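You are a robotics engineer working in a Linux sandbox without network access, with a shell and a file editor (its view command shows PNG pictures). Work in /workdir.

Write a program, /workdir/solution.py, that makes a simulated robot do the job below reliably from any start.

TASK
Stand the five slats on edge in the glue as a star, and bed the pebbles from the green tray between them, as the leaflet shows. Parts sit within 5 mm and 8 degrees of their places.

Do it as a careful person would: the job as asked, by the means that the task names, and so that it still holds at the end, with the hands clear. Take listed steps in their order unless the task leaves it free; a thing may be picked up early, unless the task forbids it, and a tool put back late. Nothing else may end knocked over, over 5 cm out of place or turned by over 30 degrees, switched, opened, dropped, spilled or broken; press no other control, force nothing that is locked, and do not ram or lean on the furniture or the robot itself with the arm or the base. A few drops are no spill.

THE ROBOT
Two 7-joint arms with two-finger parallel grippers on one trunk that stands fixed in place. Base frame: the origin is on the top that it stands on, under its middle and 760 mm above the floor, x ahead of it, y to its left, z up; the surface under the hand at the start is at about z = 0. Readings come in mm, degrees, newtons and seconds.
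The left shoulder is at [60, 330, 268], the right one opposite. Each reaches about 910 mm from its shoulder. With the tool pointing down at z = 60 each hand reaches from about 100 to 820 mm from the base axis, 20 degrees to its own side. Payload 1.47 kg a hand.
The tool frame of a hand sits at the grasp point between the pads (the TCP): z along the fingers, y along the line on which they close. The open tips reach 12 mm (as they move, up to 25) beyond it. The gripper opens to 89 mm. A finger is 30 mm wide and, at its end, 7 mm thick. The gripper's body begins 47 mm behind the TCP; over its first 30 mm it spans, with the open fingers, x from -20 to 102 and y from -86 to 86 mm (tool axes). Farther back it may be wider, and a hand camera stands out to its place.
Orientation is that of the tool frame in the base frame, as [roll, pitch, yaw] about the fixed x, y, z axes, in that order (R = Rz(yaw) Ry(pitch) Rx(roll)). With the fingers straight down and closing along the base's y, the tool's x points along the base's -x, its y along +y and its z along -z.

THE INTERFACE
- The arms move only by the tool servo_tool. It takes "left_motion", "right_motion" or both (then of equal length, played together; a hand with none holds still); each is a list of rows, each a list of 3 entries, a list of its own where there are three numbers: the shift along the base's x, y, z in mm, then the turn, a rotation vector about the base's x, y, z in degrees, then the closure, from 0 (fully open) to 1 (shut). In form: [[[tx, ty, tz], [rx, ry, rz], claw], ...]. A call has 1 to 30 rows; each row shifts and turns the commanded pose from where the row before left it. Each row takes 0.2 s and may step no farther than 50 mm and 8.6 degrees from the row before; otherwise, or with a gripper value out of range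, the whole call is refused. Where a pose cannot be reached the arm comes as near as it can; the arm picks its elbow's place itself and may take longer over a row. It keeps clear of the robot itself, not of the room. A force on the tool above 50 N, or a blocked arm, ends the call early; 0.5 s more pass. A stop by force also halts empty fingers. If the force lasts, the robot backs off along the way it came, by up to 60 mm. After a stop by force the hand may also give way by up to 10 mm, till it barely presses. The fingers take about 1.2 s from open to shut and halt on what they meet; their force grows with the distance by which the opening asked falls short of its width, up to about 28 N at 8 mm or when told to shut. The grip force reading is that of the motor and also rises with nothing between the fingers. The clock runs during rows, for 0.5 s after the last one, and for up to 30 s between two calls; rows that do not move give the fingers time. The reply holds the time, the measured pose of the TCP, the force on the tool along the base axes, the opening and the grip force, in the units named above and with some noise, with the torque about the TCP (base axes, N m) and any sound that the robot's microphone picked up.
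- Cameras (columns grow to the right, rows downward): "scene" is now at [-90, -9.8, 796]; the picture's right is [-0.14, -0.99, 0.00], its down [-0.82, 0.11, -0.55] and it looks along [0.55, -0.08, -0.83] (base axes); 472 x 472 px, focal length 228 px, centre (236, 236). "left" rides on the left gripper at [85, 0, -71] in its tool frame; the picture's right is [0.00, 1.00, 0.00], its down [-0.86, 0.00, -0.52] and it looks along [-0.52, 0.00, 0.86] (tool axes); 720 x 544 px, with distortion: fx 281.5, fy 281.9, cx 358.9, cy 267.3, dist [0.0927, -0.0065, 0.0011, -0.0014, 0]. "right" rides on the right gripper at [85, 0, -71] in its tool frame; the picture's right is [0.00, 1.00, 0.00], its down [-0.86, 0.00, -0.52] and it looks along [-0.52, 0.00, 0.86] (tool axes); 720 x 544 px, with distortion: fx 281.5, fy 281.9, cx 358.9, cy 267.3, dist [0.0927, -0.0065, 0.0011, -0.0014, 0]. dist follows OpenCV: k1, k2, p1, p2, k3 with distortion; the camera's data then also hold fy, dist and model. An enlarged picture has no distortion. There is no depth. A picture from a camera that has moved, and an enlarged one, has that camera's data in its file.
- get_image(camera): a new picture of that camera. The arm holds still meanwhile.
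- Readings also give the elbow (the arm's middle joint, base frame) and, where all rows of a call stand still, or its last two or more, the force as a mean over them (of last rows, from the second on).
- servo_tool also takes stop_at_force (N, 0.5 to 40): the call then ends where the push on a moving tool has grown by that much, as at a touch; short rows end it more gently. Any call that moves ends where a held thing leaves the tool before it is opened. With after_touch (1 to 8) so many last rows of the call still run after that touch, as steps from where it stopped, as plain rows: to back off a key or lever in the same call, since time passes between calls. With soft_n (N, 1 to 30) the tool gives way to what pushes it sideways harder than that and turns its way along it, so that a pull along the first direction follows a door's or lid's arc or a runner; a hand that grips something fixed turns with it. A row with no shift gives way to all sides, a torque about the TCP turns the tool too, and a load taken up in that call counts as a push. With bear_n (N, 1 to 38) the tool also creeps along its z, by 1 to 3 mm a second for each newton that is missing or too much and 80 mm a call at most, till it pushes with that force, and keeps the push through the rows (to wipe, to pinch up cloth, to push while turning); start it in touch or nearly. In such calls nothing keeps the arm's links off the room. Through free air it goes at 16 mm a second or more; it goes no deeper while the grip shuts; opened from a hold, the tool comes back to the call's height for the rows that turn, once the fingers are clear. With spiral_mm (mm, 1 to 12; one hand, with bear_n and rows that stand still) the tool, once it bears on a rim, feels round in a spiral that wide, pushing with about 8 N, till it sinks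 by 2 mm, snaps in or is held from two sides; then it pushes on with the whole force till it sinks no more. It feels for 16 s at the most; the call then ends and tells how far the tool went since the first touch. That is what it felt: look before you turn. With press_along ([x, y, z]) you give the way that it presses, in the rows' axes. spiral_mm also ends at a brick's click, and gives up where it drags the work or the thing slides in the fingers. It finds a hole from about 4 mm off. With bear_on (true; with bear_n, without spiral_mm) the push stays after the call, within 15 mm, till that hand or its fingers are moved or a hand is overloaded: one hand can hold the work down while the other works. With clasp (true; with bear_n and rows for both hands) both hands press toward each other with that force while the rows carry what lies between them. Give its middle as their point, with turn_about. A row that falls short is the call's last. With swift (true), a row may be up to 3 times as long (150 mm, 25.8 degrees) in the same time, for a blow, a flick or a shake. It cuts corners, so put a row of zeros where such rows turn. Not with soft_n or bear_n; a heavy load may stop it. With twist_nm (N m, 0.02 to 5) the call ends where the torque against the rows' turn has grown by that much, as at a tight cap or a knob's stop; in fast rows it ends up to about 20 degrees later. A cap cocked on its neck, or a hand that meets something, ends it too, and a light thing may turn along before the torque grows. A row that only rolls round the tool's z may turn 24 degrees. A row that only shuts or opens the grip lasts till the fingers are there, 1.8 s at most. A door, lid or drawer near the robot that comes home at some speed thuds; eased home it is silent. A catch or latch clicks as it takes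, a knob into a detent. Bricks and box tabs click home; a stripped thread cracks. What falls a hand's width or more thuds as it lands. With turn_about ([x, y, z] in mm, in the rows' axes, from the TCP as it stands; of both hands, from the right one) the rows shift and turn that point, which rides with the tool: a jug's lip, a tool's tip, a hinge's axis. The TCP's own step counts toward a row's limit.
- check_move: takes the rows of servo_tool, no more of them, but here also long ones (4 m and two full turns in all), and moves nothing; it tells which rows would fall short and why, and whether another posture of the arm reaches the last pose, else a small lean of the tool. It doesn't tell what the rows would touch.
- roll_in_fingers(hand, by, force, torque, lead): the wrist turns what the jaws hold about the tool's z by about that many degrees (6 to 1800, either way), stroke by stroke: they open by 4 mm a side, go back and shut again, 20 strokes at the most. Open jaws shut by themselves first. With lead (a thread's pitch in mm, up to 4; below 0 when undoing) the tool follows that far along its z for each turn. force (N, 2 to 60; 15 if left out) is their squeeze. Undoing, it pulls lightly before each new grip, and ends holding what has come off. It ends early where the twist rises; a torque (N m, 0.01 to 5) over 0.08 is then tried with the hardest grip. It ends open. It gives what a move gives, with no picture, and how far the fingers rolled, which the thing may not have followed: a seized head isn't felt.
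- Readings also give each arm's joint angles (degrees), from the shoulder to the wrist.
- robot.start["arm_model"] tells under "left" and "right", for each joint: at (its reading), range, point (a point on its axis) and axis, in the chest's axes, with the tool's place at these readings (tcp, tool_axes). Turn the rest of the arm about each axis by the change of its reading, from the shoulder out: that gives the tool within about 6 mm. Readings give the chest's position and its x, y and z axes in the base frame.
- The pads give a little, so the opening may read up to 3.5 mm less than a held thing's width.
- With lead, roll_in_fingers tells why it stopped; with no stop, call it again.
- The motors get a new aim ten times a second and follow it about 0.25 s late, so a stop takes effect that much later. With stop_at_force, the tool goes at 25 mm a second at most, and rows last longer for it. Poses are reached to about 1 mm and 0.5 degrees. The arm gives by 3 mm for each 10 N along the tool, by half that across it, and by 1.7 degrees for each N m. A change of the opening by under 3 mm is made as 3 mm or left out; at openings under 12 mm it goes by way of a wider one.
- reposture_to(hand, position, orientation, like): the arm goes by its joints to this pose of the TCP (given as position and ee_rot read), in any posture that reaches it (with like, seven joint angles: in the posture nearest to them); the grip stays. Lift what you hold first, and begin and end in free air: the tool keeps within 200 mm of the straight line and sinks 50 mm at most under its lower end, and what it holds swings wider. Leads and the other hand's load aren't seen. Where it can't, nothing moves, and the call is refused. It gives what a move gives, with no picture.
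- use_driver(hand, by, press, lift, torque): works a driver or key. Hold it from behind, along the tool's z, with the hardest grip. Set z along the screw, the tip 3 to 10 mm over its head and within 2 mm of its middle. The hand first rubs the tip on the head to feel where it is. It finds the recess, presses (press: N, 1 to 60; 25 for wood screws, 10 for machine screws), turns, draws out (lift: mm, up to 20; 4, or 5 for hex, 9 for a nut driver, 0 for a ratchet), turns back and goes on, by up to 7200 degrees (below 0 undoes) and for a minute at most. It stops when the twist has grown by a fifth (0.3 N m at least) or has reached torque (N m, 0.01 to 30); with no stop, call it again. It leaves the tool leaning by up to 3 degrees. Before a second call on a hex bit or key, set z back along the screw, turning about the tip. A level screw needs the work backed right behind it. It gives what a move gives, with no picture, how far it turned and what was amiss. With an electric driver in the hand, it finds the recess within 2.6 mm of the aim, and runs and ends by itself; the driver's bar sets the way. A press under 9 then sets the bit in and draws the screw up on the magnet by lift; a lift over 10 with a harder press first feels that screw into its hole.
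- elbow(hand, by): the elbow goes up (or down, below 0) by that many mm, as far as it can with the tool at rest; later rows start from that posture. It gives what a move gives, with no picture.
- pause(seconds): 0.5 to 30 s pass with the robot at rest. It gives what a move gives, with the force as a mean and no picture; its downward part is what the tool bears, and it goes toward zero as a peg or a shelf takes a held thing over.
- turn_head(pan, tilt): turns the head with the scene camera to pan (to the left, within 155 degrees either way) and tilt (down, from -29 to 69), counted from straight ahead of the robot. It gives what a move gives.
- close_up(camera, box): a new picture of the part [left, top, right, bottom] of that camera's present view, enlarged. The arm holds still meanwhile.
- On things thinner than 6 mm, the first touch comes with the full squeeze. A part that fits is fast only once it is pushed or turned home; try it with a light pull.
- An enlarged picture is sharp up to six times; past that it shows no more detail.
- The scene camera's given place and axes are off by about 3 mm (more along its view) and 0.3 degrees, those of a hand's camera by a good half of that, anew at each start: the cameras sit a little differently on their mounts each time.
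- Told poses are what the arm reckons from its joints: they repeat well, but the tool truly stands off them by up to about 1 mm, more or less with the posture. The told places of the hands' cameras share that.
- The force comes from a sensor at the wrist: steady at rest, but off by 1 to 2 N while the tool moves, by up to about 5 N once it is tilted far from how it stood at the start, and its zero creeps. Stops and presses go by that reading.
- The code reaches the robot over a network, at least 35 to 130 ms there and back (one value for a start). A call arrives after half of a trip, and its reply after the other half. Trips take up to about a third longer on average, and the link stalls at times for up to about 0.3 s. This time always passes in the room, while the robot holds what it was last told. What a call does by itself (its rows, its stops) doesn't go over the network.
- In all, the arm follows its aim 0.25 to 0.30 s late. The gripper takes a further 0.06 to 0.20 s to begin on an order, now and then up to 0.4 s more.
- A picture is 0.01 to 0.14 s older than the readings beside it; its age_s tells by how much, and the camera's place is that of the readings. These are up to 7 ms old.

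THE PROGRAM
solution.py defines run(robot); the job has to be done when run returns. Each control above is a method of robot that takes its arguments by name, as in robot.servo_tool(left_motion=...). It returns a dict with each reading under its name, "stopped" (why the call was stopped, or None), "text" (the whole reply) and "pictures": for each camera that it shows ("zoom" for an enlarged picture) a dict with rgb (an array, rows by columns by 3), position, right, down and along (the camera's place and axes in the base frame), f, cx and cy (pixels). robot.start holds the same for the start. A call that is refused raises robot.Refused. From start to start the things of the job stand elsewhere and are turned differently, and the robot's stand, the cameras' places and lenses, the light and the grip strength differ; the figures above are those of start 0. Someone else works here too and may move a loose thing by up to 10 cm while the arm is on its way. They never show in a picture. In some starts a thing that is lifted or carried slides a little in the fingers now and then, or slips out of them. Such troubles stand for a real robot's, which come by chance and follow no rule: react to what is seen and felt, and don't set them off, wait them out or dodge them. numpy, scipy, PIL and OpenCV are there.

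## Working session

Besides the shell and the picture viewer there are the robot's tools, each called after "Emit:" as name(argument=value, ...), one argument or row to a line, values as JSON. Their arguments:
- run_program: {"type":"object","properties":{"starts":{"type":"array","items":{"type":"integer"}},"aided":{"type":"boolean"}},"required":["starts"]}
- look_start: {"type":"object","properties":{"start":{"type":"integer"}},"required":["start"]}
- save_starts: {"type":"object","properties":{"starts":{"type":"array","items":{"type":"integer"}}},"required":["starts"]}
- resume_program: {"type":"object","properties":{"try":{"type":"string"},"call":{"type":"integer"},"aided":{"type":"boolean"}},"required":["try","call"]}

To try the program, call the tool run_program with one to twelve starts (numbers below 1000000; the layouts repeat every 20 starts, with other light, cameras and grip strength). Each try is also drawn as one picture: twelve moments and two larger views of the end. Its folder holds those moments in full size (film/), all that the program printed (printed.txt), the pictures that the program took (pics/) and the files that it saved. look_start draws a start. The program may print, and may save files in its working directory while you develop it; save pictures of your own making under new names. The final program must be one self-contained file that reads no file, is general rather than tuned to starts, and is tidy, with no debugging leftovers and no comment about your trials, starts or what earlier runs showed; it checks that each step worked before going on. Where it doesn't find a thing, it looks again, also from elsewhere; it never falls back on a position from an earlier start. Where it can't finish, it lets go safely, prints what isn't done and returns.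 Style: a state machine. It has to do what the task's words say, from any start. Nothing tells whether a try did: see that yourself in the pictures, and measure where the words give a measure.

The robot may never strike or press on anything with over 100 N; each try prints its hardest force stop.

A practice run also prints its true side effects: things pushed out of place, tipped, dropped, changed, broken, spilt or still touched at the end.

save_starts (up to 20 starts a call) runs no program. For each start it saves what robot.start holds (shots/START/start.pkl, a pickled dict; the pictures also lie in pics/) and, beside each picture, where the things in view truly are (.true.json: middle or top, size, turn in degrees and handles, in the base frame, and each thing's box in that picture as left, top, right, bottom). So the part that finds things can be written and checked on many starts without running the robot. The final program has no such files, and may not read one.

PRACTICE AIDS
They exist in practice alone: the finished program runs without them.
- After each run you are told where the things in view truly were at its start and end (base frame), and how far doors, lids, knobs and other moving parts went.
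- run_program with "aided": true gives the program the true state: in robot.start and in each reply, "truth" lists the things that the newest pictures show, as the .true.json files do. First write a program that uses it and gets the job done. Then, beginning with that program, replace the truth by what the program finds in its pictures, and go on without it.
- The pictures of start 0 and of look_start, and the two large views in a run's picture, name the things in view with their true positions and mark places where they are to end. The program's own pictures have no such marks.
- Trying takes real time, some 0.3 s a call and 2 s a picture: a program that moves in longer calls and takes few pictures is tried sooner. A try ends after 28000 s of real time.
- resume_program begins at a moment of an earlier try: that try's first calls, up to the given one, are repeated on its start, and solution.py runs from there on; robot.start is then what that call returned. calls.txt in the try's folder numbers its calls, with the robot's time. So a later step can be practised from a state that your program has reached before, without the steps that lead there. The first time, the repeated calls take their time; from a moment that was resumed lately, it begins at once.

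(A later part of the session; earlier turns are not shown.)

View /workdir/runs/015_start5/film.png

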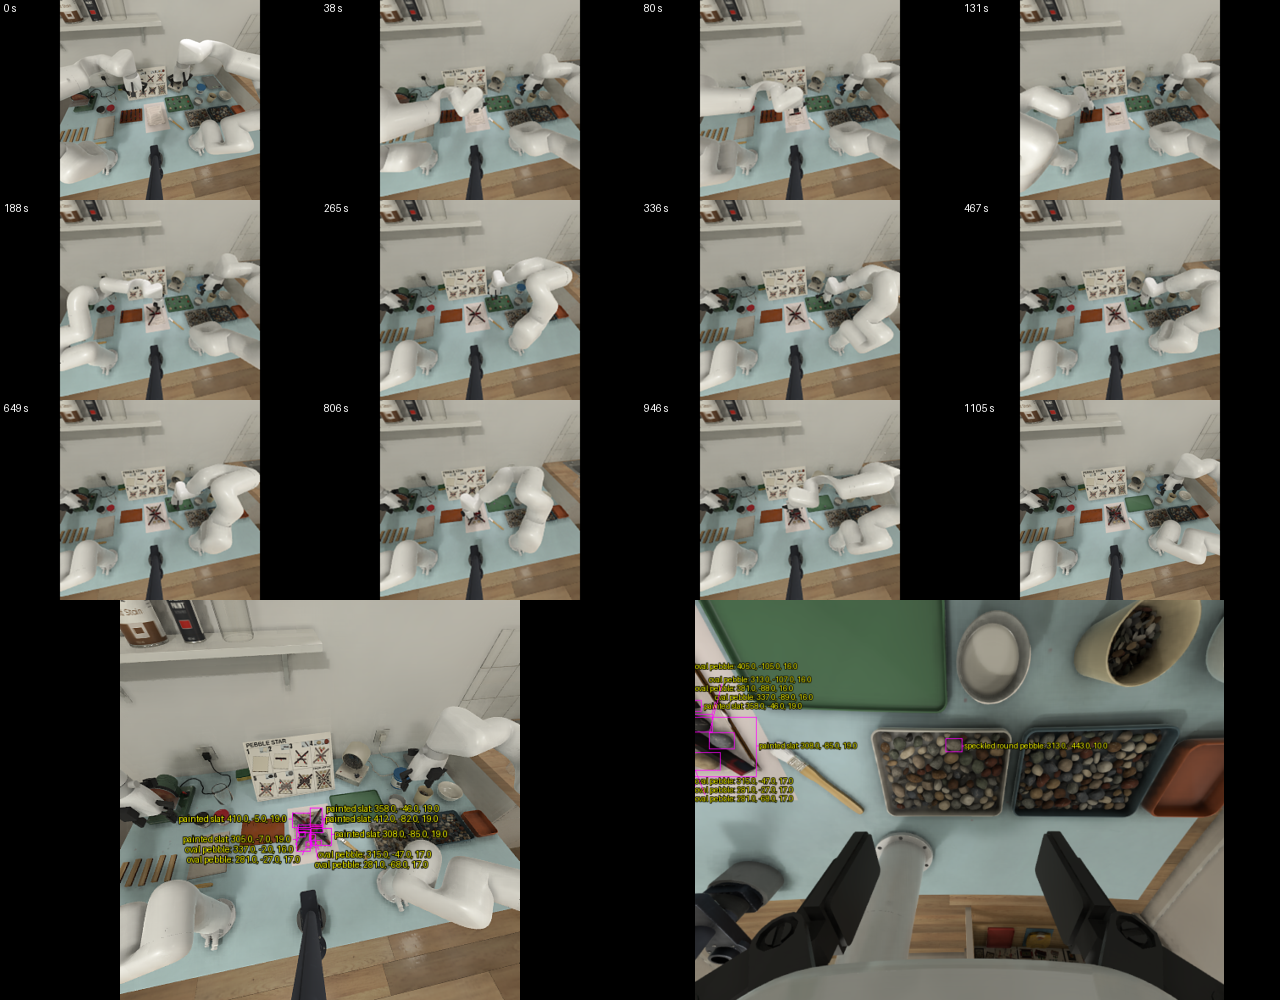

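```bash
cd /workdir && cat > sm.sh <<'E'
# short summary of a log
grep -v "sink\|carry (\|set_down\|register\|mount\|  pebble\| pick (\|review (" $1 | sed 's/\[truth d/[t/; s/up True ex True//; s/ tilt 0//' | cut -c1-170
E
sh sm.sh runs/015_start5/log.txt | sed -n '/ red /,$p'; grep "register" runs/015_start[457]/log.txt | awk '{print $3,$4,$5}' | tr '\n' ';'
```

```text
141 t258 p34 find (2.9) red [503.3, -253.1, -5.2] 4.0 True of 14 [t [0.7, -0.9] z 13.0 dyaw 0]
141 t258 p34 plan (0.7) grasp [-10.0, 0.4, 355.0] w 24.0 4.5 4.0 cost 0.6 to [-42.6, 0.0, 0.0] shift [-0.6, -0.9] room 1.4
       red [-42.6, 0.0, 0.0] err [-0.7, -0.3, -0.5] 0.7  [t [0.6, -1.2] z 17.0 dyaw -0]
167 t312 p40 find (3.3) red [449.0, -402.3, 4.3] 4.0 True of 13 [t [1.0, -0.7] z 13.0 dyaw -0]
167 t312 p40 plan (0.8) grasp [-0.4, 0.1, 260.0] w 28.9 4.5 4.0 cost 0.1 to TRAY shift [445.5, -362.0, 4.3] room 16.7
186 t349 p43 find (2.6) red [443.9, -362.3, 5.6] 4.0 True of 13 [t [1.1, -0.7] z 13.0 dyaw 0]
186 t349 p43 plan (0.4) grasp [12.0, -0.5, 180.0] w 24.1 4.5 4.0 cost 1.1 to [42.6, 0.0, 0.0] shift [0.6, 0.9] room 1.1
       red [42.6, 0.0, 0.0] err [0.5, 2.3, -0.1] 2.3  [t [1.4, -1.3] z 17.0 dyaw 1]
211 t395 p49 find (3.0) tan [396.3, -200.9, 4.3] 4.0 True of 12 [t [-0.3, -0.1] z 12.0 dyaw -0]
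211 t395 p49 plan (0.4) grasp [0.2, 7.0, 85.0] w 28.9 4.5 4.0 cost 0.2 to [75.2, 19.8, -110.0] shift [1.1, -0.0] room 1.9
       tan [75.2, 19.8, -110.0] err [-0.4, 0.5, 0.3] 0.6  [t [1.5, -0.2] z 17.0 dyaw -1]
238 t452 p55 find (2.2) tan [395.0, -302.3, -10.6] 4.0 True of 11 [t [-0.0, 0.3] z 12.0 dyaw 1]
238 t452 p55 plan (0.5) grasp [0.4, -10.0, 275.0] w 28.7 4.5 4.0 cost 0.6 to [-75.2, 19.8, -70.0] shift [0.0, -0.0] room 3.3
       tan [-75.2, 19.8, -70.0] err [-1.0, 0.2, 0.8] 1.0  [t [1.1, 0.3] z 17.0 dyaw -0]
263 t498 p61 find (1.9) tan [508.8, -349.4, -10.3] 4.0 True of 10 [t [0.2, -0.6] z 12.0 dyaw 0]
263 t498 p61 plan (0.6) grasp [0.1, -0.4, 15.0] w 24.9 4.5 4.0 cost 0.6 to [-75.2, -19.8, -110.0] shift [-1.0, -0.5] room 0.8
       tan [-75.2, -19.8, -110.0] err [-2.0, -0.7, 4.0] 2.1  [t [1.0, -0.0] z 17.0 dyaw -0]
288 t552 p67 find (1.7) tan [508.5, -402.5, -10.7] 4.0 True of 9 [t [0.5, 0.5] z 12.0 dyaw -0]
288 t552 p67 plan (0.7) grasp [-0.4, -0.1, 280.0] w 28.5 4.5 1.8 cost 1.8 to TRAY shift [444.7, -361.3, -10.7] room 15.4
306 t588 p70 find (2.0) tan [444.5, -360.9, -11.7] 4.0 True of 9 [t [0.5, -0.1] z 12.0 dyaw -0]
306 t588 p70 plan (0.4) grasp [0.0, 0.2, 170.0] w 23.5 4.5 4.0 cost 0.2 to [75.2, -19.8, -70.0] shift [1.1, 1.9] room 0.7
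       tan [75.2, -19.8, -70.0] err [0.2, 1.9, -0.2] 1.9  [t [1.5, -0.8] z 17.0 dyaw -0]
331 t633 p76 find (1.9) black [392.7, -253.0, -20.2] 4.0 True of 8 [t [0.3, 0.0] z 12.0 dyaw 0]
331 t633 p76 plan (1.7) grasp [16.7, 3.1, 10.0] w 20.9 4.5 4.0 cost 1.9 to [20.3, -42.6, -75.5] shift [1.1, -0.0] room 0.3
       black [20.3, -42.6, -75.5] err [1.0, -0.9, 0.2] 1.4  [t [1.0, -0.3] z 16.0 dyaw -0]
358 t686 p83 find (1.4) black [507.0, -202.2, -23.0] 4.0 True of 7 [t [0.0, 0.2] z 12.0 dyaw -0]
358 t686 p83 plan (2.4) grasp [-0.0, 0.1, 10.0] w 21.0 4.5 4.0 cost 0.1 to TRAY shift [444.7, -361.3, -23.0] room 11.4
376 t727 p86 find (1.6) black [462.8, -315.8, -118.1] 4.0 True of 7 [t [1.2, -0.2] z 12.0 dyaw -1]
376 t727 p86 plan (3.7) grasp [17.0, -1.0, 355.0] w 20.8 4.5 4.0 cost 2.6 to [-20.3, -42.6, -104.5] shift [-1.9, -1.0] room 0.7
       black [-20.3, -42.6, -104.5] err [-2.5, -0.4, -0.4] 2.5  [t [0.8, -0.8] z 16.0 dyaw -1]
403 t778 p93 find (2.4) black [444.8, -360.6, -23.0] 4.0 True of 6 [t [0.2, 0.6] z 12.0 dyaw 0]
403 t778 p93 plan (1.9) grasp [-16.8, -2.8, 190.0] w 19.8 4.5 4.0 cost 4.1 to [-20.3, 42.6, -75.5] shift [0.0, 1.1] room 0.5
       black [-20.3, 42.6, -75.5] err [0.0, 1.1, 1.1] 1.1  [t [1.5, -0.6] z 16.0 dyaw -1]
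430 t829 p100 find (1.3) black [396.2, -402.9, -14.2] 4.0 True of 5 [t [-0.2, -0.1] z 12.0 dyaw -1]
430 t829 p100 plan (0.8) grasp [-0.4, 0.0, 270.0] w 26.2 4.5 4.0 cost 0.0 to TRAY shift [456.7, -361.3, -14.2] room 29.6
449 t864 p103 find (1.3) black [455.9, -360.6, -13.8] 4.0 True of 5 [t [0.1, -0.4] z 12.0 dyaw -0]
449 t864 p103 plan (1.1) grasp [-14.9, 1.8, 175.0] w 20.9 4.5 4.0 cost 2.8 to [20.3, 42.6, -104.5] shift [1.9, 1.0] room 0.1
       black [20.3, 42.6, -104.5] err [1.2, 1.7, 0.4] 2.1  [t [1.9, 0.2] z 16.0 dyaw -0]
474 t910 p109 find (0.9) grey [450.7, -201.6, 18.1] 4.0 True of 4 [t [1.3, -0.4] z 12.0 dyaw 1]
474 t910 p109 plan (0.5) grasp [-6.5, -7.6, 230.0] w 21.8 4.5 4.0 cost 0.7 to [45.5, 60.8, -144.5] shift [0.6, 0.9] room 1.0
       grey [45.5, 60.8, -144.5] err [-0.5, 1.6, 0.4] 1.7  [t [1.0, -0.8] z 16.0 dyaw 1]
499 t959 p115 find (1.0) grey [447.3, -252.8, 15.5] 4.0 True of 3 [t [0.7, -0.2] z 12.0 dyaw 1]
499 t959 p115 plan (0.7) grasp [-6.8, 9.9, 125.0] w 22.9 4.5 4.0 cost 1.1 to [-45.5, 60.8, -35.5] shift [-0.0, 0.0] room 1.0
       grey [-45.5, 60.8, -35.5] err [-1.8, 0.2, 0.4] 1.8  [t [0.7, -0.9] z 16.0 dyaw 1]
524 t1007 p121 find (0.7) grey [506.4, -302.6, 15.5] 4.0 True of 2 [t [-125.4, 213.6] z 16.0 dyaw -90]
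524 t1007 p121 plan (0.9) grasp [5.7, 15.0, 70.0] w 22.1 4.5 4.0 cost 2.1 to [-45.5, -60.8, -144.5] shift [0.0, 0.0] room 1.0
       grey [-45.5, -60.8, -144.5] err [-1.0, 0.9, -0.5] 1.3  [t [0.7, -0.8] z 16.0 dyaw 0]
550 t1059 p127 find (0.7) grey [395.2, -350.2, -6.3] 4.0 True of 1 [t [-82.2, 243.2] z 16.0 dyaw -137]
550 t1059 p127 plan (0.4) grasp [7.8, -9.1, 310.0] w 22.8 4.5 4.0 cost 0.8 to [45.5, -60.8, -35.5] shift [-0.0, -0.0] room 1.5
       slat [0.0, 0.0, 90.0] err [0.0, -0.3, -0.1] 0.3  [t [0.8, -0.9] z 19.0 dyaw -1]
       slat [50.1, 37.6, 38.0] err [2.0, 0.9, -0.2] 2.2  [t [1.9, -0.2] z 19.0 dyaw -0]
       slat [-50.1, 37.6, -38.0] err [-1.2, 2.2, -0.4] 2.5  [t [0.3, -0.6] z 19.0 dyaw -0]
       slat [50.1, -37.6, -38.0] err [2.1, 0.3, 0.1] 2.1  [t [1.6, -1.4] z 19.0 dyaw 0]
       slat [-50.1, -37.6, 38.0] err [-0.6, -0.9, 0.4] 1.1  [t [0.5, -0.4] z 19.0 dyaw 0]
       red [42.6, 0.0, 0.0] err [0.4, 2.3, -0.1] 2.4  [t [0.9, -1.8] z 17.0 dyaw -1]
       red [-42.6, 0.0, 0.0] err [-0.6, -0.1, -0.5] 0.6  [t [1.1, -0.9] z 17.0 dyaw -0]
       tan [75.2, 19.8, -110.0] err [-0.1, 0.6, 0.3] 0.6  [t [1.4, -0.7] z 17.0 dyaw -1]
       tan [-75.2, 19.8, -70.0] err [-0.8, 0.3, 0.8] 0.8  [t [0.4, -0.2] z 17.0 dyaw -0]
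       tan [75.2, -19.8, -70.0] err [0.2, 1.9, -0.2] 1.9  [t [2.0, -0.5] z 17.0 dyaw -0]
       tan [-75.2, -19.8, -110.0] err [-2.1, -0.5, 4.0] 2.1  [t [0.5, -0.8] z 17.0 dyaw -1]
       black [20.3, 42.6, -104.5] err [1.3, 1.8, 0.4] 2.2  [t [1.6, -0.2] z 16.0 dyaw -1]
       black [-20.3, 42.6, -75.5] err [0.1, 1.1, 1.1] 1.1  [t [1.3, -0.4] z 16.0 dyaw -0]
       black [20.3, -42.6, -75.5] err [1.0, -0.8, 0.2] 1.3  [t [1.3, -0.5] z 16.0 dyaw -0]
       black [-20.3, -42.6, -104.5] err [-2.4, -0.3, -0.4] 2.5  [t [1.4, -0.7] z 16.0 dyaw -1]
       grey [45.5, 60.8, -144.5] err [-0.5, 1.7, 0.4] 1.8  [t [-21.3, -19.0] z 16.0 dyaw 39]
       grey [-45.5, 60.8, -35.5] err [-1.5, 0.5, 0.4] 1.6  [t [28.6, -17.2] z 16.0 dyaw -40]
       grey [45.5, -60.8, -35.5] err [-0.2, 0.3, -0.0] 0.3  [t [-23.1, 16.0] z 16.0 dyaw -40]
       grey [-45.5, -60.8, -144.5] err [-0.9, 1.0, -0.5] 1.3  [t [0.5, -1.1] z 16.0 dyaw 0]
!! The star is complete.
572 t1105 p131 finish (0.0)
[-0.44, 0.53, 0.07];[0.2, -0.36, 0.04];[-0.12, 0.13, 0.06];[-0.38, 0.86, 0.09];[0.11, 0.12, 0.01];[-0.14, 0.04, -0.22];[0.42, 0.46, 0.07];[-0.1, 0.22, -0.23];[-0.07, -0.11, 0.3];[-0.08, -0.16, -0.03];[0.06, -0.55, 0.04];[-0.17, -0.06, 0.25];[-0.22, -0.21, -0.03];[-0.04, -1.01, -0.42];[1.62, -0.81, 0.12];[0.33, -0.59, -0.23];[0.76, -0.41, -0.01];[-0.09, -0.75, -0.04];[1.56, -0.5, -0.04];[0.66, -1.07, -0.11];[0.49, -0.84, -0.21];[0.69, -0.34, -0.05];[0.83, -0.89, -0.15];[1.46, -0.52, -0.09];[1.21, -0.78, -0.05];[-0.13, -0.89, 0.18];[0.5, -0.69, -0.12];[0.27, 0.75, 0.23];[-0.11, -1.38, 0.06];[0.02, -0.5, 0.05];[0.77, 0.19, -0.25];[0.4, 0.59, 0.11];[-0.7, 1.44, 0.66];[-0.1, -0.12, -0.25];[0.18, 0.32, 0.08];[-0.26, -0.04, -0.04];[0.58, 0.58, 0.06];[0.59, -0.26, 0.04];[-0.09, 0.49, 0.09];[-0.12, -0.86, -0.42];[-0.17, 0.27,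 -0.09];[0.48, -0.3, -0.09];[-0.01, -1.09, -0.09];[0.52, -0.37, 0.13];[0.6, -0.31, 0.02];[-1.36, 0.66, 0.13];[-0.59, 0.12, -0.04];
```

```bash
cd /workdir && sh sm.sh runs/015_start7/log.txt | sed -n '/ red /,$p' | grep -v "find ("; grep "pebble \(grey\|black\)" runs/015_start[57]/log.txt | cut -d: -f2 | sed 's/ tilt 0//' | cut -c7-160
```

```text
164 t306 p40 plan (0.5) grasp [10.0, -0.5, 0.0] w 24.1 4.5 4.0 cost 0.5 to [42.6, 0.0, 0.0] shift [1.0, 0.5] room 1.5
       red [42.6, 0.0, 0.0] err [1.2, 0.4, 0.3] 1.2  [t [0.8, -0.8] z 17.0 dyaw -0]
192 t361 p47 plan (0.9) grasp [-0.4, 0.1, 260.0] w 28.9 4.5 4.0 cost 0.1 to TRAY shift [449.5, -412.6, 4.6] room 17.2
210 t396 p50 plan (0.5) grasp [-14.8, 2.2, 170.0] w 24.0 4.5 4.0 cost 2.1 to [-42.6, 0.0, 0.0] shift [-0.6, -0.9] room 1.4
       red [-42.6, 0.0, 0.0] err [-0.4, -1.6, 0.5] 1.6  [t [0.2, -0.1] z 17.0 dyaw -0]
237 t439 p57 plan (0.4) grasp [0.2, 7.0, 85.0] w 28.9 4.5 4.0 cost 0.2 to [75.2, 19.8, -110.0] shift [1.0, 0.5] room 1.5
       tan [75.2, 19.8, -110.0] err [1.4, -0.3, -0.4] 1.4  [t [1.8, 0.6] z 17.0 dyaw -1]
264 t493 p63 plan (0.6) grasp [1.3, -9.9, 280.0] w 28.5 4.5 4.0 cost 0.8 to [-75.2, 19.8, -70.0] shift [-0.0, -0.0] room 2.1
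       tan [-75.2, 19.8, -70.0] err [0.4, -0.7, -0.8] 0.8  [t [-0.3, 1.1] z 17.0 dyaw -0]
291 t541 p70 plan (0.4) grasp [0.0, 0.2, 350.0] w 23.5 4.5 4.0 cost 0.2 to [75.2, -19.8, -70.0] shift [0.9, -0.6] room 0.6
       tan [75.2, -19.8, -70.0] err [1.3, 0.7, -0.2] 1.5  [t [0.3, 0.4] z 17.0 dyaw -1]
319 t592 p77 plan (0.7) grasp [-0.4, -0.1, 280.0] w 28.5 4.5 1.8 cost 1.8 to TRAY shift [458.2, -412.6, -10.1] room 28.0
337 t629 p80 plan (0.4) grasp [6.8, -9.9, 305.0] w 26.9 4.5 4.0 cost 2.3 to [-75.2, -19.8, -110.0] shift [-0.5, 1.0] room 1.4
       tan [-75.2, -19.8, -110.0] err [-0.4, 0.5, 0.1] 0.6  [t [0.2, 1.3] z 17.0 dyaw -1]
362 t675 p86 plan (1.8) grasp [16.9, 1.8, 185.0] w 20.9 4.5 4.0 cost 2.1 to [20.3, -42.6, -75.5] shift [0.9, -0.6] room 0.9
       black [20.3, -42.6, -75.5] err [0.9, -1.2, -0.2] 1.4  [t [0.7, 0.7] z 16.0 dyaw -0]
389 t722 p93 plan (2.5) grasp [-0.4, -10.0, 270.0] w 26.2 4.5 4.0 cost 0.3 to TRAY shift [458.2, -412.6, -22.9] room 28.7
407 t758 p96 plan (3.2) grasp [-16.8, -2.8, 190.0] w 19.8 4.5 4.0 cost 4.1 to [-20.3, 42.6, -75.5] shift [-0.9, 0.6] room 0.6
       black [-20.3, 42.6, -75.5] err [-1.1, 0.1, 1.4] 1.1  [t [0.8, 0.6] z 16.0 dyaw -1]
435 t811 p103 plan (2.3) grasp [-14.9, 1.8, 175.0] w 20.9 4.5 4.0 cost 2.8 to [20.3, 42.6, -104.5] shift [1.2, 1.9] room 0.4
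       black [20.3, 42.6, -104.5] err [0.9, 1.6, 0.4] 1.9  [t [1.3, 0.8] z 16.0 dyaw -1]
462 t861 p110 plan (0.8) grasp [-0.4, 0.0, 270.0] w 26.2 4.5 4.0 cost 0.0 to TRAY shift [446.2, -364.6, -14.0] room 25.3
481 t897 p113 plan (1.1) grasp [17.0, -1.0, 535.0] w 20.8 4.5 4.0 cost 2.8 to [-20.3, -42.6, -104.5] shift [-2.2, 0.1] room 0.2
       black [-20.3, -42.6, -104.5] err [-2.3, -1.1, 0.3] 2.5  [t [-0.0, 0.9] z 16.0 dyaw -1]
506 t941 p119 plan (0.6) grasp [-7.7, -9.2, 230.0] w 21.8 4.5 4.0 cost 1.3 to [45.5, 60.8, -144.5] shift [-0.0, 0.0] room 1.2
       grey [45.5, 60.8, -144.5] err [-0.0, -0.0, -0.0] 0.0  [t [0.1, 0.5] z 16.0 dyaw 1]
531 t989 p125 plan (0.6) grasp [-6.4, 7.7, 130.0] w 22.8 4.5 4.0 cost 0.6 to [-45.5, 60.8, -35.5] shift [0.6, 0.9] room 1.5
       grey [-45.5, 60.8, -35.5] err [-0.0, 0.2, -0.3] 0.2  [t [0.7, 1.2] z 16.0 dyaw 1]
556 t1034 p131 plan (0.8) grasp [5.7, 15.0, 70.0] w 22.1 4.5 4.0 cost 2.1 to [-45.5, -60.8, -144.5] shift [-0.6, -0.9] room 1.6
       grey [-45.5, -60.8, -144.5] err [-0.3, -2.3, -0.3] 2.3  [t [-0.6, 0.8] z 16.0 dyaw 1]
582 t1084 p137 plan (0.5) grasp [7.0, -9.8, 305.0] w 22.9 4.5 4.0 cost 0.8 to [45.5, -60.8, -35.5] shift [0.0, 0.0] room 1.0
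       slat [0.0, 0.0, 90.0] err [-0.7, -0.4, 0.4] 0.8  [t [-0.1, 0.4] z 19.0 dyaw -0]
       slat [50.1, 37.6, 38.0] err [-0.2, 0.4, -0.2] 0.4  [t [0.5, 0.5] z 19.0 dyaw -1]
       slat [-50.1, 37.6, -38.0] err [-2.7, 1.5, 0.2] 3.1  [t [0.3, 0.6] z 19.0 dyaw 0]
       slat [50.1, -37.6, -38.0] err [0.8, -1.1, -0.1] 1.3  [t [0.1, 0.1] z 19.0 dyaw 0]
       slat [-50.1, -37.6, 38.0] err [-1.7, -0.6, -0.2] 1.8  [t [-0.2, -0.2] z 19.0 dyaw -1]
       red [42.6, 0.0, 0.0] err [1.1, 0.4, 0.3] 1.2  [t [0.6, -0.8] z 17.0 dyaw -0]
       red [-42.6, 0.0, 0.0] err [-0.5, -1.5, 0.5] 1.6  [t [0.2, -0.1] z 17.0 dyaw -0]
       tan [75.2, 19.8, -110.0] err [1.5, -0.3, -0.4] 1.5  [t [1.2, 0.2] z 17.0 dyaw -0]
       tan [-75.2, 19.8, -70.0] err [0.5, -0.8, -0.8] 0.9  [t [-0.5, 1.3] z 17.0 dyaw -1]
       tan [75.2, -19.8, -70.0] err [1.4, 0.7, -0.2] 1.6  [t [0.1, 0.7] z 17.0 dyaw -1]
       tan [-75.2, -19.8, -110.0] err [-0.5, 0.6, 0.1] 0.7  [t [0.2, 0.6] z 17.0 dyaw -1]
       black [20.3, 42.6, -104.5] err [0.9, 1.6, 0.4] 1.8  [t [0.4, 0.2] z 16.0 dyaw -1]
       black [-20.3, 42.6, -75.5] err [-1.1, 0.1, 1.4] 1.1  [t [-0.1, 1.0] z 16.0 dyaw -1]
       black [20.3, -42.6, -75.5] err [0.8, -1.1, -0.2] 1.4  [t [-0.2, 0.1] z 16.0 dyaw -0]
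       black [-20.3, -42.6, -104.5] err [-2.4, -1.0, 0.3] 2.6  [t [0.6, 0.3] z 16.0 dyaw -1]
       grey [45.5, 60.8, -144.5] err [-0.0, -0.1, -0.0] 0.1  [t [-23.3, -17.1] z 16.0 dyaw 40]
       grey [-45.5, 60.8, -35.5] err [-0.0, 0.2, -0.3] 0.2  [t [24.7, -16.5] z 16.0 dyaw -39]
       grey [45.5, -60.8, -35.5] err [-0.0, 0.2, -0.7] 0.2  [t [-25.1, 16.1] z 16.0 dyaw -40]
       grey [-45.5, -60.8, -144.5] err [-0.4, -2.4, -0.3] 2.5  [t [-0.9, 0.7] z 16.0 dyaw 1]
!! The star is complete.
608 t1134 p143 finish (0.0)
pebble black ([392.7, -253.0, -20.2], True, (0.94, 0.9, 0.022, 0.05, 1.0, [0.95, 0.7])) [truth d [0.3, 0.0] z 12.0 dyaw 0]
pebble black ([393.7, -253.3, -21.5], True, (0.88, 0.8, 0.098, 0.06, 0.95, [0.8, 0.59])) [truth d [-0.7, 0.3] z 12.0 dyaw 2]
pebble black ([379.6, -88.4, -73.8], True, (0.96, 0.93, 0.022, 0.04, 1.0, [0.95, 0.67])) [truth d [0.4, 0.4] z 16.0 dyaw -0]
pebble grey None [truth d [8.9, -19.8] z 16.0 dyaw 176]
pebble black ([507.0, -202.2, -23.0], True, (0.94, 0.9, 0.023, 0.05, 0.99, [0.95, 0.67])) [truth d [0.0, 0.2] z 12.0 dyaw -0]
pebble black ([508.0, -202.4, -23.4], True, (0.87, 0.81, 0.085, 0.04, 0.99, [0.81, 0.61])) [truth d [-1.0, 0.4] z 12.0 dyaw 0]
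pebble black ([462.8, -315.8, -118.1], True, (0.93, 0.88, 0.024, 0.06, 0.97, [0.92, 0.67])) [truth d [1.2, -0.2] z 12.0 dyaw -1]
pebble black ([463.2, -316.2, -120.6], True, (0.86, 0.78, 0.11, 0.06, 0.98, [0.78, 0.62])) [truth d [0.8, 0.2] z 12.0 dyaw 2]
pebble black ([335.3, -88.5, -103.4], True, (0.97, 0.96, 0.025, 0.04, 1.0, [0.97, 0.68])) [truth d [0.7, -0.5] z 16.0 dyaw -1]
pebble grey None [truth d [10.0, -20.3] z 16.0 dyaw 174]
pebble black ([444.8, -360.6, -23.0], True, (0.94, 0.9, 0.02, 0.05, 0.99, [0.95, 0.66])) [truth d [0.2, 0.6] z 12.0 dyaw 0]
pebble black ([445.4, -361.0, -22.3], True, (0.85, 0.77, 0.082, -0.0, 1.0, [0.77, 0.65])) [truth d [-0.4, 1.0] z 12.0 dyaw -1]
pebble black ([335.6, -1.9, -72.9], True, (0.98, 0.96, 0.02, 0.03, 0.99, [0.98, 0.73])) [truth d [1.4, -0.1] z 16.0 dyaw -1]
pebble grey None [truth d [9.9, -19.8] z 16.0 dyaw 173]
pebble black ([396.2, -402.9, -14.2], True, (0.92, 0.88, 0.022, 0.04, 0.91, [0.92, 0.67])) [truth d [-0.2, -0.1] z 12.0 dyaw -1]
pebble black ([397.1, -403.1, -25.4], True, (0.77, 0.68, 0.114, 0.13, 0.97, [0.67, 0.55])) [truth d [-1.1, 0.1] z 12.0 dyaw 10]
pebble black ([455.9, -360.6, -13.8], True, (0.93, 0.88, 0.022, 0.04, 0.99, [0.93, 0.69])) [truth d [0.1, -0.4] z 12.0 dyaw -0]
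pebble black ([456.4, -360.9, -12.1], True, (0.85, 0.77, 0.079, 0.02, 0.99, [0.79, 0.67])) [truth d [-0.4, -0.1] z 12.0 dyaw -2]
pebble black ([377.7, 0.1, -102.6], True, (0.98, 0.96, 0.021, 0.06, 1.0, [0.97, 0.75])) [truth d [1.3, -0.1] z 16.0 dyaw -0]
pebble grey ([450.7, -201.6, 18.1], True, (0.84, 0.79, 0.022, 0.05, 0.99, [0.84, 0.73])) [truth d [1.3, -0.4] z 12.0 dyaw 1]
pebble grey ([450.8, -202.8, 21.5], True, (0.66, 0.52, 0.082, 0.0, 1.0, [0.6, 0.57])) [truth d [1.2, 0.8] z 12.0 dyaw -3]
pebble grey ([400.6, 18.4, -142.6], True, (0.91, 0.84, 0.019, 0.04, 1.0, [0.92, 0.75])) [truth d [0.4, -0.4] z 16.0 dyaw 1]
pebble grey ([447.3, -252.8, 15.5], True, (0.84, 0.78, 0.02, 0.04, 1.0, [0.84, 0.71])) [truth d [0.7, -0.2] z 12.0 dyaw 1]
pebble grey ([447.2, -252.5, 18.9], True, (0.62, 0.41, 0.084, 0.06, 1.0, [0.55, 0.49])) [truth d [0.8, -0.5] z 12.0 dyaw -3]
pebble grey ([308.7, 14.7, -33.6], True, (0.9, 0.86, 0.02, 0.03, 1.0, [0.89, 0.73])) [truth d [0.3, -0.7] z 16.0 dyaw 1]
pebble grey ([506.4, -302.6, 15.5], True, (0.85, 0.8, 0.023, 0.05, 0.99, [0.86, 0.74])) [truth d [-125.4, 213.6] z 16.0 dyaw -90]
pebble grey ([506.9, -301.7, -2.8], True, (0.74, 0.41, 0.062, 0.11, 1.0, [0.64, 0.6])) [truth d [-125.9, 212.7] z 16.0 dyaw -71]
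pebble grey ([312.8, -106.5, -143.4], True, (0.86, 0.75, 0.021, 0.04, 1.0, [0.85, 0.7])) [truth d [0.2, -0.5] z 16.0 dyaw 0]
pebble grey ([395.2, -350.2, -6.3], True, (0.84, 0.77, 0.021, 0.06, 1.0, [0.84, 0.69])) [truth d [-82.2, 243.2] z 16.0 dyaw -137]
pebble grey ([396.8, -351.4, -140.6], False, (0.73, 0.46, 0.057, 0.14, 1.0, [0.65, 0.68])) [truth d [-83.8, 244.4] z 16.0 dyaw -2]
pebble grey ([404.0, -104.8, -33.9], True, (0.86, 0.71, 0.023, 0.03, 0.98, [0.85, 0.75])) [truth d [-23.0, 16.8] z 16.0 dyaw -40]
pebble grey None [truth d [19.6, -0.8] z 17.0 dyaw -62]
pebble grey None [truth d [20.1, 0.8] z 17.0 dyaw 175]
pebble grey None [truth d [19.4, -0.1] z 17.0 dyaw -59]
pebble grey None [truth d [19.4, -1.4] z 17.0 dyaw -62]
pebble black ([393.2, -303.4, -20.0], True, (0.94, 0.89, 0.022, 0.04, 1.0, [0.95, 0.68])) [truth d [-0.2, 0.4] z 12.0 dyaw -0]
pebble black ([393.2, -303.7, -19.2], True, (0.72, 0.46, 0.126, -0.07, 0.95, [0.62, 0.57])) [truth d [-0.2, 0.7] z 12.0 dyaw -1]
pebble black ([380.2, -138.4, -73.9], True, (0.96, 0.93, 0.024, 0.04, 1.0, [0.96, 0.7])) [truth d [0.8, 0.4] z 16.0 dyaw -0]
pebble grey None [truth d [18.3, 0.1] z 17.0 dyaw 165]
pebble black ([507.4, -252.3, -22.9], True, (0.92, 0.86, 0.021, 0.06, 0.99, [0.93, 0.67])) [truth d [0.6, 0.3] z 12.0 dyaw -0]
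pebble black ([507.9, -252.2, -33.4], True, (0.8, 0.74, 0.097, 0.1, 0.99, [0.72, 0.59])) [truth d [0.1, 0.2] z 12.0 dyaw 10]
pebble black ([448.6, -352.9, 12.8], True, (0.93, 0.89, 0.026, 0.07, 1.0, [0.93, 0.66])) [truth d [0.4, -0.1] z 12.0 dyaw -1]
pebble black ([449.2, -353.0, 13.2], True, (0.78, 0.63, 0.089, -0.03, 1.0, [0.73, 0.59])) [truth d [-0.2, -0.0] z 12.0 dyaw -1]
pebble black ([335.4, -52.9, -72.4], True, (0.96, 0.92, 0.027, 0.05, 1.0, [0.96, 0.7])) [truth d [0.6, -0.1] z 16.0 dyaw -1]
pebble grey None [truth d [-6.3, 16.5] z 16.0 dyaw -10]
pebble black ([457.9, -413.3, -22.6], True, (0.93, 0.88, 0.019, 0.06, 0.97, [0.93, 0.66])) [truth d [0.1, 0.3] z 12.0 dyaw -0]
pebble black ([458.4, -413.5, -20.9], True, (0.81, 0.68, 0.083, -0.0, 0.98, [0.75, 0.6])) [truth d [-0.4, 0.5] z 12.0 dyaw -2]
pebble black ([378.0, -50.4, -102.4], True, (0.97, 0.94, 0.023, 0.05, 1.0, [0.96, 0.73])) [truth d [1.0, 0.4] z 16.0 dyaw -1]
pebble grey None [truth d [-6.3, 22.5] z 16.0 dyaw -129]
pebble black ([396.4, -453.0, -14.0], True, (0.91, 0.86, 0.021, 0.06, 0.97, [0.91, 0.65])) [truth d [-0.4, -0.0] z 12.0 dyaw -1]
pebble black ([397.3, -452.8, -25.9], True, (0.73, 0.44, 0.11, 0.1, 0.97, [0.65, 0.53])) [truth d [-1.3, -0.2] z 12.0 dyaw 11]
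pebble black ([446.4, -364.9, -14.7], True, (0.93, 0.88, 0.022, 0.05, 0.97, [0.94, 0.67])) [truth d [0.6, 0.9] z 12.0 dyaw -0]
pebble black ([446.4, -364.9, -12.3], True, (0.74, 0.48, 0.129, -0.03, 0.96, [0.67, 0.55])) [truth d [0.6, 0.9] z 12.0 dyaw -3]
pebble black ([336.6, -139.6, -102.4], True, (0.98, 0.96, 0.022, 0.03, 1.0, [0.97, 0.71])) [truth d [0.4, 0.6] z 16.0 dyaw -1]
pebble grey ([451.1, -251.9, 18.4], True, (0.82, 0.77, 0.018, 0.06, 0.95, [0.82, 0.73])) [truth d [0.9, -0.1] z 12.0 dyaw 1]
pebble grey ([450.8, -252.7, 18.8], True, (0.65, 0.49, 0.082, 0.02, 0.93, [0.57, 0.53])) [truth d [1.2, 0.7] z 12.0 dyaw 0]
pebble grey ([402.2, -33.3, -142.8], True, (0.84, 0.76, 0.021, 0.03, 0.99, [0.85, 0.71])) [truth d [-0.2, 0.3] z 16.0 dyaw 1]
pebble grey ([447.8, -303.0, 15.9], True, (0.83, 0.78, 0.019, 0.07, 1.0, [0.83, 0.71])) [truth d [0.2, -0.0] z 12.0 dyaw 0]
pebble grey ([447.5, -303.4, 114.3], True, (0.67, 0.33, 0.083, 0.09, 0.99, [0.62, 0.57])) [truth d [0.5, 0.4] z 12.0 dyaw -98]
pebble grey ([311.2, -35.4, -34.1], True, (0.85, 0.75, 0.019, 0.05, 1.0, [0.85, 0.71])) [truth d [0.8, 0.4] z 16.0 dyaw 1]
pebble grey ([506.4, -352.8, 15.4], True, (0.87, 0.83, 0.02, 0.07, 0.99, [0.87, 0.76])) [truth d [-125.4, 214.8] z 16.0 dyaw -89]
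pebble grey ([506.5, -352.3, -5.9], True, (0.75, 0.39, 0.081, 0.06, 0.97, [0.67, 0.64])) [truth d [-125.5, 214.3] z 16.0 dyaw -68]
pebble grey ([314.5, -159.2, -143.0], True, (0.87, 0.79, 0.023, 0.02, 0.99, [0.87, 0.72])) [truth d [-0.5, 0.2] z 16.0 dyaw 1]
pebble grey ([395.5, -400.3, -5.9], True, (0.81, 0.74, 0.022, 0.07, 0.99, [0.82, 0.7])) [truth d [-81.5, 241.3] z 16.0 dyaw -136]
pebble grey ([396.4, -401.4, -140.3], False, (0.71, 0.43, 0.056, 0.16, 0.98, [0.65, 0.66])) [truth d [-82.4, 242.4] z 16.0 dyaw -2]
pebble grey ([405.4, -154.0, -34.4], True, (0.86, 0.7, 0.027, 0.05, 0.92, [0.84, 0.72])) [truth d [-24.4, 16.0] z 16.0 dyaw -40]
pebble grey None [truth d [7.9, 17.2] z 16.0 dyaw 12]
pebble grey None [truth d [8.9, -19.2] z 16.0 dyaw -179]
```

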